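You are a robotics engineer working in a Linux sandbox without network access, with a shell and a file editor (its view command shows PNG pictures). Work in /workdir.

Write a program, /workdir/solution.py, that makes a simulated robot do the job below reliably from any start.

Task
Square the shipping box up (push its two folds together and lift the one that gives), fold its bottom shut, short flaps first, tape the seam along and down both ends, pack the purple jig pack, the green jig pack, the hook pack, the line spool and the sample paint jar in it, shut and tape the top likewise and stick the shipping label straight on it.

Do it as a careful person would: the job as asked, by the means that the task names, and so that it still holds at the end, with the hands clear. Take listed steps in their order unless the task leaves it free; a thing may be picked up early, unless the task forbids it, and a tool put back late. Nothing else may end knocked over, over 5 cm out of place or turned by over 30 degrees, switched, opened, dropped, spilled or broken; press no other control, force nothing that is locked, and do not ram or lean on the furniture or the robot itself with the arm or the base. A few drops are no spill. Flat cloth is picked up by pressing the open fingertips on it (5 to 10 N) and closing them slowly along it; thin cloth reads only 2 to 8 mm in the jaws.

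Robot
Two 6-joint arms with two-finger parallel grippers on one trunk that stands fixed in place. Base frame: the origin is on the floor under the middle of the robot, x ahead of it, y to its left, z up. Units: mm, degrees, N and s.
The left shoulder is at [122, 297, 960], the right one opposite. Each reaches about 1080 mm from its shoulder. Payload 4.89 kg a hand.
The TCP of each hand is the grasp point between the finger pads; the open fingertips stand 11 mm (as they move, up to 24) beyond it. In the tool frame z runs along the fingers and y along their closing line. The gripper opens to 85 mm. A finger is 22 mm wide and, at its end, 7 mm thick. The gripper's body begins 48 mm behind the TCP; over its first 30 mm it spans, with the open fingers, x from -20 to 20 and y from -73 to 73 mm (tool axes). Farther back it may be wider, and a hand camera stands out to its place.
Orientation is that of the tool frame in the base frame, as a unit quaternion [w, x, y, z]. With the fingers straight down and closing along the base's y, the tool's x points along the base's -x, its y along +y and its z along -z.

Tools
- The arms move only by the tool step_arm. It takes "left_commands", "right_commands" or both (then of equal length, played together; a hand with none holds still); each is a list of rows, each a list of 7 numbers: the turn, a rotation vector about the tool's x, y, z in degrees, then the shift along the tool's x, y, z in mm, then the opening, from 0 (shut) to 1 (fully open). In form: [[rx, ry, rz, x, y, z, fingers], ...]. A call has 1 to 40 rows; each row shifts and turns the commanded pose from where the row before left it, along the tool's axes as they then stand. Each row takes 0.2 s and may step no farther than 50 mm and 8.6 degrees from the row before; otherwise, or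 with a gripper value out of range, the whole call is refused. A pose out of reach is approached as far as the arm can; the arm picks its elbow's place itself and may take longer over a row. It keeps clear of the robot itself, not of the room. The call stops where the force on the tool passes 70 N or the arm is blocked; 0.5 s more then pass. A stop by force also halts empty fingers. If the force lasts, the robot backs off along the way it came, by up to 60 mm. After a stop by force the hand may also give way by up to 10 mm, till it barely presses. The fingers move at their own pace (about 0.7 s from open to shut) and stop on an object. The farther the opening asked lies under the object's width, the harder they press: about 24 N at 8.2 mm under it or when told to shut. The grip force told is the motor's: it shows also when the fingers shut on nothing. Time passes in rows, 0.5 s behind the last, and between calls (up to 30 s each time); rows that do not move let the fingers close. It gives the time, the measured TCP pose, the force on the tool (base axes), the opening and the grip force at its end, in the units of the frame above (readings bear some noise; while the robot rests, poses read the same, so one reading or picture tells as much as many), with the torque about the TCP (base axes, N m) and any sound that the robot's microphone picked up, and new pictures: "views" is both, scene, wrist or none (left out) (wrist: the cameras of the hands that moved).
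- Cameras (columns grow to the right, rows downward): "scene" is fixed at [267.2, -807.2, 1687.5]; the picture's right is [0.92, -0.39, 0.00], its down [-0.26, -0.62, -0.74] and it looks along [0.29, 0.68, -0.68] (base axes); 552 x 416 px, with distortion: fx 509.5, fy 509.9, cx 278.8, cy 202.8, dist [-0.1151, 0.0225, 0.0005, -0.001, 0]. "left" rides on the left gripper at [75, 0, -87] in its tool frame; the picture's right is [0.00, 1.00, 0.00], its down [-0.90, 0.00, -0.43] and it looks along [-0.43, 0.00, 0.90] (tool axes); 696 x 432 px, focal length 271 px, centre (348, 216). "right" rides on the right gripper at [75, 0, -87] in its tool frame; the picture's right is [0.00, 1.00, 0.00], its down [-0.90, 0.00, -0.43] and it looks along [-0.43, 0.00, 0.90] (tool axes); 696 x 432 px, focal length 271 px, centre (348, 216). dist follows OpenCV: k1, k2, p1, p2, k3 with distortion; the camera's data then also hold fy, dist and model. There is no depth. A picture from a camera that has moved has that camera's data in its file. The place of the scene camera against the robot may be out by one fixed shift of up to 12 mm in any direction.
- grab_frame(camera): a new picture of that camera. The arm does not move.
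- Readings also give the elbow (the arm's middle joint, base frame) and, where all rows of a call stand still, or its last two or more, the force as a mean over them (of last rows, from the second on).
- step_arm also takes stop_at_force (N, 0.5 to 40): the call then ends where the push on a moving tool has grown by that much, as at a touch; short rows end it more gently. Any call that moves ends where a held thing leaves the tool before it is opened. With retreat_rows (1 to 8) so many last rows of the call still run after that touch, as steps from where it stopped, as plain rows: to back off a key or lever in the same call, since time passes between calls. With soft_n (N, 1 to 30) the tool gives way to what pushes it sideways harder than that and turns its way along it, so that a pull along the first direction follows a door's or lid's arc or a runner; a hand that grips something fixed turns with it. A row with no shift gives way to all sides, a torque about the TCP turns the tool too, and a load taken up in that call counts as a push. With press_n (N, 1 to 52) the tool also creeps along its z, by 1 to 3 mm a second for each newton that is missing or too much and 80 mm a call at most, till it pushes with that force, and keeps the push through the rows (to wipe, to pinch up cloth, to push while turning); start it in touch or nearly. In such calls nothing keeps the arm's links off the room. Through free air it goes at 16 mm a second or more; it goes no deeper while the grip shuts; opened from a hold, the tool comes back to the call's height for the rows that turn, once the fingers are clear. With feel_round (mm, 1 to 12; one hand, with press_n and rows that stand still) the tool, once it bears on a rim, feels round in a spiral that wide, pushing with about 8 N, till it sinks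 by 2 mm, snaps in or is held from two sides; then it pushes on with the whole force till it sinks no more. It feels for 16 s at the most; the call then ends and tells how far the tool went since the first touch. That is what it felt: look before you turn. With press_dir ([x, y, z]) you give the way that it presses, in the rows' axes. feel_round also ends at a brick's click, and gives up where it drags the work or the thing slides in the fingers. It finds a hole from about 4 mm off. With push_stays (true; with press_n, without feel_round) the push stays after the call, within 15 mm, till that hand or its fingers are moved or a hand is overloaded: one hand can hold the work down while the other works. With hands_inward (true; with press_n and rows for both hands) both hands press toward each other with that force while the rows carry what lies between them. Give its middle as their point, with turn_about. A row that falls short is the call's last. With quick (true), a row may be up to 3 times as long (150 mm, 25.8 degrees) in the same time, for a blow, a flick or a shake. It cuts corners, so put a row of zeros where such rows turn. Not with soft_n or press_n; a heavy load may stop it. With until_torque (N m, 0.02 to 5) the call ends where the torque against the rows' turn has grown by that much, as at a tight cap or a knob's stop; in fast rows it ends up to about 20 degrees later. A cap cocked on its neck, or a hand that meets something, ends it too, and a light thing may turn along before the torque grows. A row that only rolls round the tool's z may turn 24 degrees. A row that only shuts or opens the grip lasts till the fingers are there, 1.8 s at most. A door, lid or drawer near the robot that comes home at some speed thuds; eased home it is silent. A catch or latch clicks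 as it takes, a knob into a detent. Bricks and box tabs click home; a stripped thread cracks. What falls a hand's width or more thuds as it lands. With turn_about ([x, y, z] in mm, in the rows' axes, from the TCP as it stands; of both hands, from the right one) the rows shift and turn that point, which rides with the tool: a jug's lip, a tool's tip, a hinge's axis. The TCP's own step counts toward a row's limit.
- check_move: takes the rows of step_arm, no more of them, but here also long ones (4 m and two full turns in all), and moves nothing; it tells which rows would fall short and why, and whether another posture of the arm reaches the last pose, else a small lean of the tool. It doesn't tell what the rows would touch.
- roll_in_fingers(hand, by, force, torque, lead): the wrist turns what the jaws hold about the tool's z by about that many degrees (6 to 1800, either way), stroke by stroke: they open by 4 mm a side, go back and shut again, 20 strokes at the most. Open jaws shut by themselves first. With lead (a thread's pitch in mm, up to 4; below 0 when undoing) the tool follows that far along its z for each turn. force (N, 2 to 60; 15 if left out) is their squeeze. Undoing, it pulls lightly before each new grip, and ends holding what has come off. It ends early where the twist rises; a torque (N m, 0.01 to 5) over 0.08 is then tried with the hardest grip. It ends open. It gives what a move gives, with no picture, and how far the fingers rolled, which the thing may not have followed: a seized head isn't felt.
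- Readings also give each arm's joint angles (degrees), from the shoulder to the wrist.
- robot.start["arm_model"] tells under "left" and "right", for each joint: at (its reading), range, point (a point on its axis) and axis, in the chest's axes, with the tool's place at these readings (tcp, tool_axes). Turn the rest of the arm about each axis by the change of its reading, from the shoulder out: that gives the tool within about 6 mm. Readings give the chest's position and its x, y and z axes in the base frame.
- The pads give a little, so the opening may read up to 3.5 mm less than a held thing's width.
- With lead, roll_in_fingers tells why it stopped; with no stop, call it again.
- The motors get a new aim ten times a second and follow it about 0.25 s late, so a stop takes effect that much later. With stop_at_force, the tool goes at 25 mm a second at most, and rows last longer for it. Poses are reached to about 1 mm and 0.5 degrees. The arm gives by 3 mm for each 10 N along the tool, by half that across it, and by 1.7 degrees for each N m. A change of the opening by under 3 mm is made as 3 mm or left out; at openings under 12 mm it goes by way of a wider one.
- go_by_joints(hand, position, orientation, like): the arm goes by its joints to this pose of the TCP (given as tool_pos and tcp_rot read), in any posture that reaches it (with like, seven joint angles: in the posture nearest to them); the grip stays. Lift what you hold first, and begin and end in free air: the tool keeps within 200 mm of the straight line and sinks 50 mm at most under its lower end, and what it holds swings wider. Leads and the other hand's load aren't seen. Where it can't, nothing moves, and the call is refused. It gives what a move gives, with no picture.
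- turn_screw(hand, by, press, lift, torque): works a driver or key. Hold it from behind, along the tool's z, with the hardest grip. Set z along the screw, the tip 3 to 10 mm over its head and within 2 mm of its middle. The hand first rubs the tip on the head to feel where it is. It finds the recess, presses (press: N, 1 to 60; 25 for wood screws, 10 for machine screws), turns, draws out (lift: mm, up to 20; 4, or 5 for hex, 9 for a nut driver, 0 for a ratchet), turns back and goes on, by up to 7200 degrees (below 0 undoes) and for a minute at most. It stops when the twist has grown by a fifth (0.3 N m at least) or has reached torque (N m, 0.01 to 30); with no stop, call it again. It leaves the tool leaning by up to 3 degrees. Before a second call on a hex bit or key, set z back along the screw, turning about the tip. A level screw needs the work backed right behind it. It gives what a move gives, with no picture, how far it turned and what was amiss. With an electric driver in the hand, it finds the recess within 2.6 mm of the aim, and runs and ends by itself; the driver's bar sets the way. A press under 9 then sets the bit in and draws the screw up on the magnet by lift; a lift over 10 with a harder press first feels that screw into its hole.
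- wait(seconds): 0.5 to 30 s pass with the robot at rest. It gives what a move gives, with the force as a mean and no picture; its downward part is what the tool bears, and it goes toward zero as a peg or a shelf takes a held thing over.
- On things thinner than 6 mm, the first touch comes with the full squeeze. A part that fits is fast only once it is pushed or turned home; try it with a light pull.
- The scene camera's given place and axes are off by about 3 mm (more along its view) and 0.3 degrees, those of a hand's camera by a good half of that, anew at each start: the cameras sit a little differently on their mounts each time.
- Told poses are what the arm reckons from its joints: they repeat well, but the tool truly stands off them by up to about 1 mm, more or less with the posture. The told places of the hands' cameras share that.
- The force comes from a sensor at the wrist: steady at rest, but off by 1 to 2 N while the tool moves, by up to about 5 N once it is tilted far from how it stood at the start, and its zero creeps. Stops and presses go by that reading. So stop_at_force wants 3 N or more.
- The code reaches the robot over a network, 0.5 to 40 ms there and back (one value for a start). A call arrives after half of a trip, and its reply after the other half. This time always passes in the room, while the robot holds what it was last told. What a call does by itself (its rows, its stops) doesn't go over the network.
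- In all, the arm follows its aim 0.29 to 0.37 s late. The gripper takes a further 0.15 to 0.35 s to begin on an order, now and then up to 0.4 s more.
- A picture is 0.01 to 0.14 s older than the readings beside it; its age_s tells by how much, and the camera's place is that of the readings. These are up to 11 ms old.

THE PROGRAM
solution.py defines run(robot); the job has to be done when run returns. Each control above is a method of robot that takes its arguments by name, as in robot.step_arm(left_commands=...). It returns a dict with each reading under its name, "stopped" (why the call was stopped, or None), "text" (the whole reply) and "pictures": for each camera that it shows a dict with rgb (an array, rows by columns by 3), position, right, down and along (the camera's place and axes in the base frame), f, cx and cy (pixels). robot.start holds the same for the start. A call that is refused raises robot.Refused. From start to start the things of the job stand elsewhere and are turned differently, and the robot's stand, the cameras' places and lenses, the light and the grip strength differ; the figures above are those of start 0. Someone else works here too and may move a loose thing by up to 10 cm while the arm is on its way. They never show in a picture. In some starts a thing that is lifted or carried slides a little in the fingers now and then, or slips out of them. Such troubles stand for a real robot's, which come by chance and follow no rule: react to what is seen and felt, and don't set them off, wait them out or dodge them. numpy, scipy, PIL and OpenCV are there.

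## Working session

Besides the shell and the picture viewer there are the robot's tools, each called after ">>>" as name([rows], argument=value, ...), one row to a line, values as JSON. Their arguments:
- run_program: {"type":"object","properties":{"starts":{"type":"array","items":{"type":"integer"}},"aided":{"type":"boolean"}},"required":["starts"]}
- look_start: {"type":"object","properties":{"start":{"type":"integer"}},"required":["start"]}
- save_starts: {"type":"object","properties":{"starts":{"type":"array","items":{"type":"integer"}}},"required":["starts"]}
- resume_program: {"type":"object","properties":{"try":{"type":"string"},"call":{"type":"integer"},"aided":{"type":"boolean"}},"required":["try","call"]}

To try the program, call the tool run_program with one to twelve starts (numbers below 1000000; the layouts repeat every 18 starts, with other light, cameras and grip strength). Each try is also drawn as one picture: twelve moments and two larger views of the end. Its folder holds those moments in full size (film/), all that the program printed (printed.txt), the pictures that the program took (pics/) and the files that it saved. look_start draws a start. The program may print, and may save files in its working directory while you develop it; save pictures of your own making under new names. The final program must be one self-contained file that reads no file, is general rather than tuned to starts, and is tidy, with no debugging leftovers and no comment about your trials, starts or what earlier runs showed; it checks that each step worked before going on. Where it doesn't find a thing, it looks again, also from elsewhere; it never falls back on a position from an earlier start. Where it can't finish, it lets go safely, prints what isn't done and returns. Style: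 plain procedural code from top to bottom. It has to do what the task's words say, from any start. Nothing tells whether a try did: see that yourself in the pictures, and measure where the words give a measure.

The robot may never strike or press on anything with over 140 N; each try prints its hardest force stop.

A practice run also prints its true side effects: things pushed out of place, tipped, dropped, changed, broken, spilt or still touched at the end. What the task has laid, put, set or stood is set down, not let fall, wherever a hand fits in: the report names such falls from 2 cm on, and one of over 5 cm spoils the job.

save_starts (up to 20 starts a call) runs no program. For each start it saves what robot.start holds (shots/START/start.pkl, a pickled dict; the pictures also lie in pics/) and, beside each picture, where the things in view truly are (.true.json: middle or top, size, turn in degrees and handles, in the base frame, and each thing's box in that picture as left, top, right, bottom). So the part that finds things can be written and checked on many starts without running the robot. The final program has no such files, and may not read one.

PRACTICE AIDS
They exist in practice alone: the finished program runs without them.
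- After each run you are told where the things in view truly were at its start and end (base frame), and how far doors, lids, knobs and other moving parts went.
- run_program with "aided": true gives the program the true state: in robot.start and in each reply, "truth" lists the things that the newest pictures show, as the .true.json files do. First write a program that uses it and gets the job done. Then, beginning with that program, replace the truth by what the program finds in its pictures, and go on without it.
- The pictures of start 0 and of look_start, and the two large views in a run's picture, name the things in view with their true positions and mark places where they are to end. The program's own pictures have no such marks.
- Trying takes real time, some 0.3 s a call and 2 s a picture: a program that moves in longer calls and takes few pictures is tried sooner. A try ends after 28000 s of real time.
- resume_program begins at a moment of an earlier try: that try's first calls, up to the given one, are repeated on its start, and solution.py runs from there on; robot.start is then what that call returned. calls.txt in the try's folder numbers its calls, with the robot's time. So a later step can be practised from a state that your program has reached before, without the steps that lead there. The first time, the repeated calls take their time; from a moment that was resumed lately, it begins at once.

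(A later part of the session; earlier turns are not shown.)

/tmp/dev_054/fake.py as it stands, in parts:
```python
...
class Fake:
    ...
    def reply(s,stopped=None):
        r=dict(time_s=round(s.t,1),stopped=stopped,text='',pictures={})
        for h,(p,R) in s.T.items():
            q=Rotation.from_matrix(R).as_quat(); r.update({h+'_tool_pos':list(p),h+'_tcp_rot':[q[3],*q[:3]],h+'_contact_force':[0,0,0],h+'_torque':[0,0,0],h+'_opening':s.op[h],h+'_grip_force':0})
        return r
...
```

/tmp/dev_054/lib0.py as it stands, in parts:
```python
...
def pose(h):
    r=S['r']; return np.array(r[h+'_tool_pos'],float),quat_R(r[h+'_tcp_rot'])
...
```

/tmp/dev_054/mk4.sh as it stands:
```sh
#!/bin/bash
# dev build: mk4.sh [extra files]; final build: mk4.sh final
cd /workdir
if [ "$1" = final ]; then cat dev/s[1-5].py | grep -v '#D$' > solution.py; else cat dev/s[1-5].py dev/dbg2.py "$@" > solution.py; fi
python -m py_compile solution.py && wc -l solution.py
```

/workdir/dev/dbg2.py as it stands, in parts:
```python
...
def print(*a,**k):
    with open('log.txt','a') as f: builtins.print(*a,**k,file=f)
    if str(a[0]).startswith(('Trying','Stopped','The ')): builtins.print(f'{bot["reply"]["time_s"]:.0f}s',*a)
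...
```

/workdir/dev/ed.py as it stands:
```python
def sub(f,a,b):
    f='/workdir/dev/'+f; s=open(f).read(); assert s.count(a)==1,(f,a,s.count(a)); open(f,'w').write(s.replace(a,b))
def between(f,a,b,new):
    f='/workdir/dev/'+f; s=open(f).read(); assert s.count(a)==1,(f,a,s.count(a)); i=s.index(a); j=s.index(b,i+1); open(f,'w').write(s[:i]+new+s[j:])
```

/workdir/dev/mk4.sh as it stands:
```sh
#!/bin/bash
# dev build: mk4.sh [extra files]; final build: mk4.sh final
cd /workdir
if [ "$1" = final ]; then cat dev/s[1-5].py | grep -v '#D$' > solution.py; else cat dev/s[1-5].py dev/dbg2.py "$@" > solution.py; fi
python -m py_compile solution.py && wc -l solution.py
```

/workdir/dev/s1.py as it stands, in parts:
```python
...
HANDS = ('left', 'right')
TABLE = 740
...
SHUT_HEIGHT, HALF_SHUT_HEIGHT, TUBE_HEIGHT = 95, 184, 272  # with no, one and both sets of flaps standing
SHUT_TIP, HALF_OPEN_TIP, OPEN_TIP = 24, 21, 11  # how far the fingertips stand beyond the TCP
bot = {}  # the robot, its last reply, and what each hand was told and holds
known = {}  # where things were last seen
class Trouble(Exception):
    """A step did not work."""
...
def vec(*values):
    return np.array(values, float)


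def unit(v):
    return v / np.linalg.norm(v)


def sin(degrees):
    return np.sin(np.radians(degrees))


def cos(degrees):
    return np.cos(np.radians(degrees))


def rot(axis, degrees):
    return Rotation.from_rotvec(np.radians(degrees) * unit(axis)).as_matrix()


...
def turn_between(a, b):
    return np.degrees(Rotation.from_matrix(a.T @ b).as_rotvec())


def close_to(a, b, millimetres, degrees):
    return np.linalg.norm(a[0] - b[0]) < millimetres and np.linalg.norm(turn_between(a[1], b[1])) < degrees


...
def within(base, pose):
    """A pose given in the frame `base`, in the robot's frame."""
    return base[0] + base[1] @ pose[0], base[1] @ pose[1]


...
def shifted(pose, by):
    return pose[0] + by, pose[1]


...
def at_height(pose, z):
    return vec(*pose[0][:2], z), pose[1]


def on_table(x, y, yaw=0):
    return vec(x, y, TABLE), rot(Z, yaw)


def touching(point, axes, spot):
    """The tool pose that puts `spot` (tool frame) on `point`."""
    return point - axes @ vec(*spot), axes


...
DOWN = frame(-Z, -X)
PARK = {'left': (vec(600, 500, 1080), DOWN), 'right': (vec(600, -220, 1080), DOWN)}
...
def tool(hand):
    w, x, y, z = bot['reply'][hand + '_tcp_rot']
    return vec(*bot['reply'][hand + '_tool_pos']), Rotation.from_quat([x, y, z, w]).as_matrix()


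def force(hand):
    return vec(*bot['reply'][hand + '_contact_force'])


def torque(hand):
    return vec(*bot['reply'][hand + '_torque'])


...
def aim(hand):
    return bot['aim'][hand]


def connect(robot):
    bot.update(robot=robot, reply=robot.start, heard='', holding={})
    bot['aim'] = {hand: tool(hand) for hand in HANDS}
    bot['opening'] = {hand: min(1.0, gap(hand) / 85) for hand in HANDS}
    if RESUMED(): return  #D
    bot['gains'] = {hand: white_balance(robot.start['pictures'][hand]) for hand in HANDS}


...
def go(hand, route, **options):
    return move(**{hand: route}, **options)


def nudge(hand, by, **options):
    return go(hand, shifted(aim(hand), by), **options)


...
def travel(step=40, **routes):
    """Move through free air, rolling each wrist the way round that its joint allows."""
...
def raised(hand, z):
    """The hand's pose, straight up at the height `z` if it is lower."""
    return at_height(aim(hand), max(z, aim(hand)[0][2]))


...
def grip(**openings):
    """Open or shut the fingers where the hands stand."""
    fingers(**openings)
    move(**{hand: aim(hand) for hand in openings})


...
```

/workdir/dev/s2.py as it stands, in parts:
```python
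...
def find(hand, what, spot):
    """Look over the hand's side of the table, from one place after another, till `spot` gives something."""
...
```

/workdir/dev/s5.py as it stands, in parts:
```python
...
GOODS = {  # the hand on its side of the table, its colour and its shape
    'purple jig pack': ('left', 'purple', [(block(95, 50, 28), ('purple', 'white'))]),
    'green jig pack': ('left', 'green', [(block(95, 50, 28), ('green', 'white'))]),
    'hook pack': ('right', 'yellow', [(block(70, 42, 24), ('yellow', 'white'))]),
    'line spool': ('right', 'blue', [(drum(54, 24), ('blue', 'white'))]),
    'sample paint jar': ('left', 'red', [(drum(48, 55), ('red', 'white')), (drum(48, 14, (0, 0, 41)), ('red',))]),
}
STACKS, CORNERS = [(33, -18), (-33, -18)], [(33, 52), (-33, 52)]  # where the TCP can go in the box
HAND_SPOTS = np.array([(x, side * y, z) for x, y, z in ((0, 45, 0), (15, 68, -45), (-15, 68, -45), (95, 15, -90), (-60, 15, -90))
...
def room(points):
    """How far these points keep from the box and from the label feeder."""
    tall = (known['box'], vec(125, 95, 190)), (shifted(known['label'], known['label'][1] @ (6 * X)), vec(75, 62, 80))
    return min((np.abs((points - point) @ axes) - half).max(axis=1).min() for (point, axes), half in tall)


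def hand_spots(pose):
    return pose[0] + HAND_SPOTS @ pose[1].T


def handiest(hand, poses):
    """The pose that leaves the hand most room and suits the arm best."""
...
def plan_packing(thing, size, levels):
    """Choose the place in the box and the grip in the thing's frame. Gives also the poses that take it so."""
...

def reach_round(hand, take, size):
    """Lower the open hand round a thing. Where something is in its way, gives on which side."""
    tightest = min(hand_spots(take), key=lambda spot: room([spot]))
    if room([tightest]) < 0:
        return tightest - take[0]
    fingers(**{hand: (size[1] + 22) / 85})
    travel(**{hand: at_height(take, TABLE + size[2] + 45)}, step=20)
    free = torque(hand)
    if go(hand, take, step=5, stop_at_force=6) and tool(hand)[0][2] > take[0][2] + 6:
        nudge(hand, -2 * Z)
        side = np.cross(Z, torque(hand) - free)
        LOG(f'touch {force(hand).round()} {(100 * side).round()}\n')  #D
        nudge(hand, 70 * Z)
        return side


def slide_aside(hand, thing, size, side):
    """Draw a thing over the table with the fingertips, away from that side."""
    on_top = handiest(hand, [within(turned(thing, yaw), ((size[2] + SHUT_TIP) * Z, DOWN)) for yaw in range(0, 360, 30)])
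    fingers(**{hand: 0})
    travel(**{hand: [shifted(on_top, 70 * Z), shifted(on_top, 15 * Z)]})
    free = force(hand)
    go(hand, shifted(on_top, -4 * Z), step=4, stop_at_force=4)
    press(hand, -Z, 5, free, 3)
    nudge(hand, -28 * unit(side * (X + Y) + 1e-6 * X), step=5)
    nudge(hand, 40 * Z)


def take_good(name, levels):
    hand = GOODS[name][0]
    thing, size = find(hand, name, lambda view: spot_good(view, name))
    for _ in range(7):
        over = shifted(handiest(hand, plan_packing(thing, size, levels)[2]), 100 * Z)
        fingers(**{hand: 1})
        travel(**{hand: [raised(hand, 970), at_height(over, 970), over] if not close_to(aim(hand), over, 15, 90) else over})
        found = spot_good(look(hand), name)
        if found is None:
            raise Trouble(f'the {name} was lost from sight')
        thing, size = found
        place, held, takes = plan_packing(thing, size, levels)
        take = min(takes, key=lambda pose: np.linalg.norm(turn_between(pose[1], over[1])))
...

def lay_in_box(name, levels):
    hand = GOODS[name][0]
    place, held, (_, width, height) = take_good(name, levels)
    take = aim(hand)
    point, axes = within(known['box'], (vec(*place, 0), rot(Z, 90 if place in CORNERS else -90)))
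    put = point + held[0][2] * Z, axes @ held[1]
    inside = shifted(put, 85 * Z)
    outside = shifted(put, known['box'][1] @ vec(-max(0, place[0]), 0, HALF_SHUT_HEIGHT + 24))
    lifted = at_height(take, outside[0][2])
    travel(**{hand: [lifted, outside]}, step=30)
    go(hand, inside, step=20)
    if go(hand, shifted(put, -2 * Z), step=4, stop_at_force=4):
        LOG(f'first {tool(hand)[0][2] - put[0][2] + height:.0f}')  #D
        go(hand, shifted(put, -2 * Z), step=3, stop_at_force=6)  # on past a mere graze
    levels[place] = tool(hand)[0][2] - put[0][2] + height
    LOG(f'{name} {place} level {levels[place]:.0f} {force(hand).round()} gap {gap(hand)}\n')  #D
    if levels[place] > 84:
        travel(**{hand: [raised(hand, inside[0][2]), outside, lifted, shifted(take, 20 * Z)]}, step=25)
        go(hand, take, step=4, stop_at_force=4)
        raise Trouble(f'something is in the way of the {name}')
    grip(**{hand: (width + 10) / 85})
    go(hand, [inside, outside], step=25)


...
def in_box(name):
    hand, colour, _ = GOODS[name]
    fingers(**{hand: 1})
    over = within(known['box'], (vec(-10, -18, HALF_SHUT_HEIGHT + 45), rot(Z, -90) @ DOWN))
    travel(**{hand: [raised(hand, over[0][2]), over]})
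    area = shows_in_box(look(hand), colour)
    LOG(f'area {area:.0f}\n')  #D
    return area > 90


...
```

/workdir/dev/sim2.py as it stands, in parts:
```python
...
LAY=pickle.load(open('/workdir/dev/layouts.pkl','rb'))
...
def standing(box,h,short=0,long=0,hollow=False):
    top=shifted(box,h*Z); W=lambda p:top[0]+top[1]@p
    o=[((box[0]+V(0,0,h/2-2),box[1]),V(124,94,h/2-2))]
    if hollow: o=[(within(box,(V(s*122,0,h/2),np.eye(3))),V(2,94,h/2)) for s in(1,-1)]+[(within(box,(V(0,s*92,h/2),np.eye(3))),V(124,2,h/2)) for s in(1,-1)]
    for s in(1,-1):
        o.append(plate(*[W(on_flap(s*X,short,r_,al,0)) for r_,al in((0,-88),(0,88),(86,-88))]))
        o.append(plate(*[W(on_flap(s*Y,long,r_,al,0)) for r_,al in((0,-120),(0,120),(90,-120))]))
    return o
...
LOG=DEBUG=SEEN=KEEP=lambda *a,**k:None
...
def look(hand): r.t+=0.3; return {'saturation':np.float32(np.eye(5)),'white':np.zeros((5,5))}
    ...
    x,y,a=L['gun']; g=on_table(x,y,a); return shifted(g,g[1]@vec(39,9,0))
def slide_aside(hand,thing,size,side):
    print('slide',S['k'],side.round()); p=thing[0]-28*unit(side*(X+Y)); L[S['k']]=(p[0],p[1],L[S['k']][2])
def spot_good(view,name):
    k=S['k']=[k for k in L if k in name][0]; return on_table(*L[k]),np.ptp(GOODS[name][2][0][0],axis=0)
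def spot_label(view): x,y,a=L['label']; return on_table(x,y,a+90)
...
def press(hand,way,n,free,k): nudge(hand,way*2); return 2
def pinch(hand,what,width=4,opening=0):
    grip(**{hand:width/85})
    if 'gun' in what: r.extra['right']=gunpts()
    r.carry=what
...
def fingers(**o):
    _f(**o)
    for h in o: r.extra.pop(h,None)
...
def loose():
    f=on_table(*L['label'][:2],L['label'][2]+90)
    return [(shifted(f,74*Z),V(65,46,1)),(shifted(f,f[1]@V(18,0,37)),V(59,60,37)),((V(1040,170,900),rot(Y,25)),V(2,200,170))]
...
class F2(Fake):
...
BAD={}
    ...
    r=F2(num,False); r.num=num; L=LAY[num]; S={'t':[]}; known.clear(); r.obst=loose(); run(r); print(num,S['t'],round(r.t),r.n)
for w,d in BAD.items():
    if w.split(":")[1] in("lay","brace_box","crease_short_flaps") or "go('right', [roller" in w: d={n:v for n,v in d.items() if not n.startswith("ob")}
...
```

```bash
cd /workdir && python - <<'E'
exec(open('dev/ed.py').read())
between('s5.py',"def reach_round(hand","def lay_in_box",'''def reach_round(hand, take, size):
    """Lower the open hand round a thing. Where something is in its way, gives on which side."""
    tightest = min(hand_spots(take), key=lambda spot: room([spot]))
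    if room([tightest]) < 6:
        return tightest - take[0]
    fingers(**{hand: (size[1] + 22) / 85})
    go(hand, at_height(take, aim(hand)[0][2]))
    free = torque(hand)
    if go(hand, take, step=5, stop_at_force=6) and tool(hand)[0][2] > take[0][2] + 6:
        nudge(hand, -2 * Z)
        side = np.cross(Z, torque(hand) - free)
        LOG(f'touch {force(hand).round()} {(100 * side).round()}\\n')  #D
        return side


def slide_aside(hand, thing, size, side):
    """Draw a thing over the table with the fingertips, away from that side."""
    away = -unit(side * (X + Y) + 1e-6 * X)
    on_top = handiest(hand, [touching(thing[0] + size[2] * Z, rot(np.cross(Z, away), lean) @ rot(Z, yaw) @ DOWN, (0, 0, SHUT_TIP))
                             for yaw in range(0, 360, 30) for lean in (0, 20)])
    travel(**{hand: [raised(hand, OVER_FLAPS), at_height(on_top, OVER_FLAPS)]})
    grip(**{hand: 0})
    free = force(hand)
    go(hand, shifted(on_top, -4 * Z), step=5, stop_at_force=4)
    if not close_to(tool(hand), on_top, 10, 10):
        raise Trouble(f'something is in the way of the {hand} hand')
    press(hand, -Z, 5, free, 3)
    nudge(hand, 28 * away, step=5)


def take_good(name, levels):
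    hand = GOODS[name][0]
    thing, size = find(hand, name, lambda view: spot_good(view, name))
    for _ in range(7):
        over = handiest(hand, plan_packing(thing, size, levels)[2])
        over = shifted(over, 100 * Z) if room([over[0]]) > 115 else at_height(over, OVER_FLAPS)
        if not close_to(aim(hand), over, 15, 90):
            go(hand, raised(hand, OVER_FLAPS))
            fingers(**{hand: 1})
            travel(**{hand: at_height(over, OVER_FLAPS)})
        travel(**{hand: over})
        found = spot_good(look(hand), name)
        if found is None:
            raise Trouble(f'the {name} was lost from sight')
        thing, size = found
        place, held, takes = plan_packing(thing, size, levels)
        take = min(takes, key=lambda pose: np.linalg.norm(turn_between(pose[1], over[1])))
        if close_to(at_height(take, over[0][2]), over, 15, 15):
            side = reach_round(hand, take, size)
            if side is None:
                pinch(hand, name, size[1], size[1] - 4)  # a full grip would crush a pack
                return place, held, size
            LOG(f'slide {side.round()}\\n')  #D
            slide_aside(hand, thing, size, side)
    raise Trouble(f'the hand finds no room round the {name}')


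''')
sub('s5.py',"STACKS, CORNERS =","OVER_FLAPS = TABLE + HALF_SHUT_HEIGHT + 46  # a height at which a hand is clear of the open box\nSTACKS, CORNERS =")
sub('s5.py',"""    over = within(known['box'], (vec(-10, -18, HALF_SHUT_HEIGHT + 45), rot(Z, -90) @ DOWN))
    travel(**{hand: [raised(hand, over[0][2]), over]})
""","""    over = within(known['box'], (vec(-10, -18, 0), rot(Z, -90) @ DOWN))
    go(hand, raised(hand, OVER_FLAPS))
    fingers(**{hand: 1})
    travel(**{hand: at_height(over, OVER_FLAPS)})
""")
sub('s5.py',"""    hand, colour, _ = GOODS[name]
    fingers(**{hand: 1})
""","""    hand, colour, _ = GOODS[name]
""")
E
cat > dev/sim3.py <<'E'
import sys
t=open('/workdir/dev/sim2.py').read()
t=t.replace("def slide_aside(hand,thing,size,side):\n    print('slide',S['k'],side.round());","_sl=slide_aside\ndef slide_aside(hand,thing,size,side):\n    _sl(hand,thing,size,side); S['sl']=S.get('sl',0)+1;")
head,tail=t.split("BAD={}\n"); exec(head); BAD={}
rng=np.random.default_rng(int(sys.argv[1])); RAD=dict(purple=54,green=54,hook=41,spool=27,jar=24)
def corners(k,x,y,a):
    s=[v for n,v in GOODS.items() if k in n][0][2][0][0]; p=on_table(x,y,a); return p[0]+s@p[1].T
import builtins; N=0
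for case in range(int(sys.argv[2])):
    num=int(rng.integers(18)); L=dict(LAY[num]); name=list(GOODS)[rng.integers(5)]; k=[k for k in L if k in name][0]
    known.clear(); known['box']=on_table(747,127,-11); known['label']=spot_label(None)
    for _ in range(3000):
        a=rng.uniform(0,6.28); d=rng.uniform(30,100); x,y=L[k][0]+d*np.cos(a),L[k][1]+d*np.sin(a)
        c=corners(k,x,y,L[k][2])
        if 2<room(c)<45 and x>640 and all(np.hypot(x-L[o][0],y-L[o][1])>0.8*(RAD[k]+RAD[o]) for o in RAD if o!=k): break
    else: continue
    L[k]=(x,y,L[k][2]); r=F2(num,False); r.num=f'{case}:{k}'; S={'t':[],'job':4}; r.obst=standing(known['box'],95,0,0,True)+loose(); connect(r)
    r.T={h:PARK[h] for h in HANDS}; bot['aim']=dict(PARK); bot['reply']=r.reply(); N+=1
    lv=dict.fromkeys(STACKS+CORNERS,8)
    if k in('hook','spool','jar'): lv.update(dict.fromkeys(STACKS,36))
    if k=='jar': lv.update(dict.fromkeys(STACKS,60))
    try: lay_in_box(name,lv); res=''
    except Trouble as e: res=str(e)
    if res or S.get('sl',0)>1: print(case,num,k,round(x),round(y),'room',round(room(c)),'slides',S.get('sl',0),res)
print(N,'cases')
exec(tail[tail.index('for w,d in BAD'):])
E
timeout 550 python dev/sim3.py 1 150 | cut -c1-170
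```

```text
58 17 purple 799 514 room 9 slides 3 
89 17 purple 771 550 room 29 slides 2 
137 9 green 850 470 room 34 slides 2 
143 10 hook 782 -5 room 3 slides 2 
148 10 hook 833 -33 room 21 slides 2 
110 cases
4:reach_round:if go(hand, take, step=5, stop_at_force=6) and too
      obr {'129:hook': 6}
4:pinch:def turn_between(a, b):
      obr {'129:hook': 6}
4:lay_in_box:travel(**{hand: [lifted, outside]}, step=30)
      obr {'129:hook': 6}
```

```bash
cd /workdir && (timeout 570 python dev/sim2.py 0 1 3 4 5 6 7 8 > /tmp/a.txt 2>&1 &  timeout 570 python dev/sim2.py 9 10 11 12 13 14 15 16 17 > /tmp/b.txt 2>&1; wait); grep -v "^The box is\|^[0-9]* \[" /tmp/a.txt /tmp/b.txt | cut -d: -f2- | cut -c1-130 | grep -A2 "^4:\|slide\|Stop\|Try\|Error\|roll_tape\|put_gun"; grep -c "^The box is" /tmp/a.txt /tmp/b.txt; dev/mk4.sh final; cp dev/s[1-5].py dev/bak/; awk 'length>130' solution.py | wc -l
```

```text
2:roll_tape:go('right', roller(-end - 45, 4 - tail, 55), step=
      obr 8x min -4@0 max -4
3:quarter_turn:both([hands(0, 12)])
--
6:roll_tape:go('right', roller(-end - 45, 4 - tail, 55), step=
      obr 8x min -4@0 max -4
7:stick_label:travel(right=[shifted(hold(60), vec(0, -120, 60)),
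--
slide purple [ 63. -29.  45.]
slide purple [ 66. -21.  45.]
slide purple [ 66. -21.  45.]
0:fingertips_at_folds:both(12, 16, step=6)  # going outward just over th
      goodsl {9: -7}
--
0:fingertips_at_folds:both(1, 1, step=4)  # this slides the box aside, w
      goodsl {9: -2}
0:open_tube:go('right', [under_wall(LYING, 36, 250), shifted(u
--
2:roll_tape:go('right', roller(-end - 45, 4 - tail, 55), step=
      obr 9x min -4@9 max -4
3:quarter_turn:both([hands(0, 12)])
--
6:roll_tape:go('right', roller(-end - 45, 4 - tail, 55), step=
      obr 9x min -4@9 max -4
7:stick_label:travel(right=[shifted(hold(60), vec(0, -120, 60)),
/tmp/a.txt:8
/tmp/b.txt:9
1202 solution.py
0
```

```bash
cd /workdir && grep -n "slide\|^[0-9]* \[" /tmp/b.txt | cut -c1-60 | tr '\n' ';'
```

```text
2:9 [0, 83, 145, 236, 271, 453, 494, 586] 666 280;4:10 [0, 82, 144, 236, 271, 451, 491, 583] 662 280;5:slide purple [ 63. -29.  45.];7:11 [0, 82, 144, 235, 271, 462, 503, 595] 674 285;9:12 [0, 82, 144, 235, 271, 451, 492, 583] 663 280;11:13 [0, 82, 144, 236, 272, 453, 493, 585] 665 280;12:slide purple [ 66. -21.  45.];13:slide purple [ 66. -21.  45.];15:14 [0, 82, 144, 242, 278, 468, 508, 607] 686 290;17:15 [0, 82, 144, 236, 271, 445, 485, 577] 657 279;19:16 [0, 82, 144, 242, 277, 455, 495, 593] 672 282;21:17 [0, 82, 144, 236, 271, 453, 493, 585] 664 280;28:0:fingertips_at_folds:both(1, 1, step=4)  # this slides t;
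```

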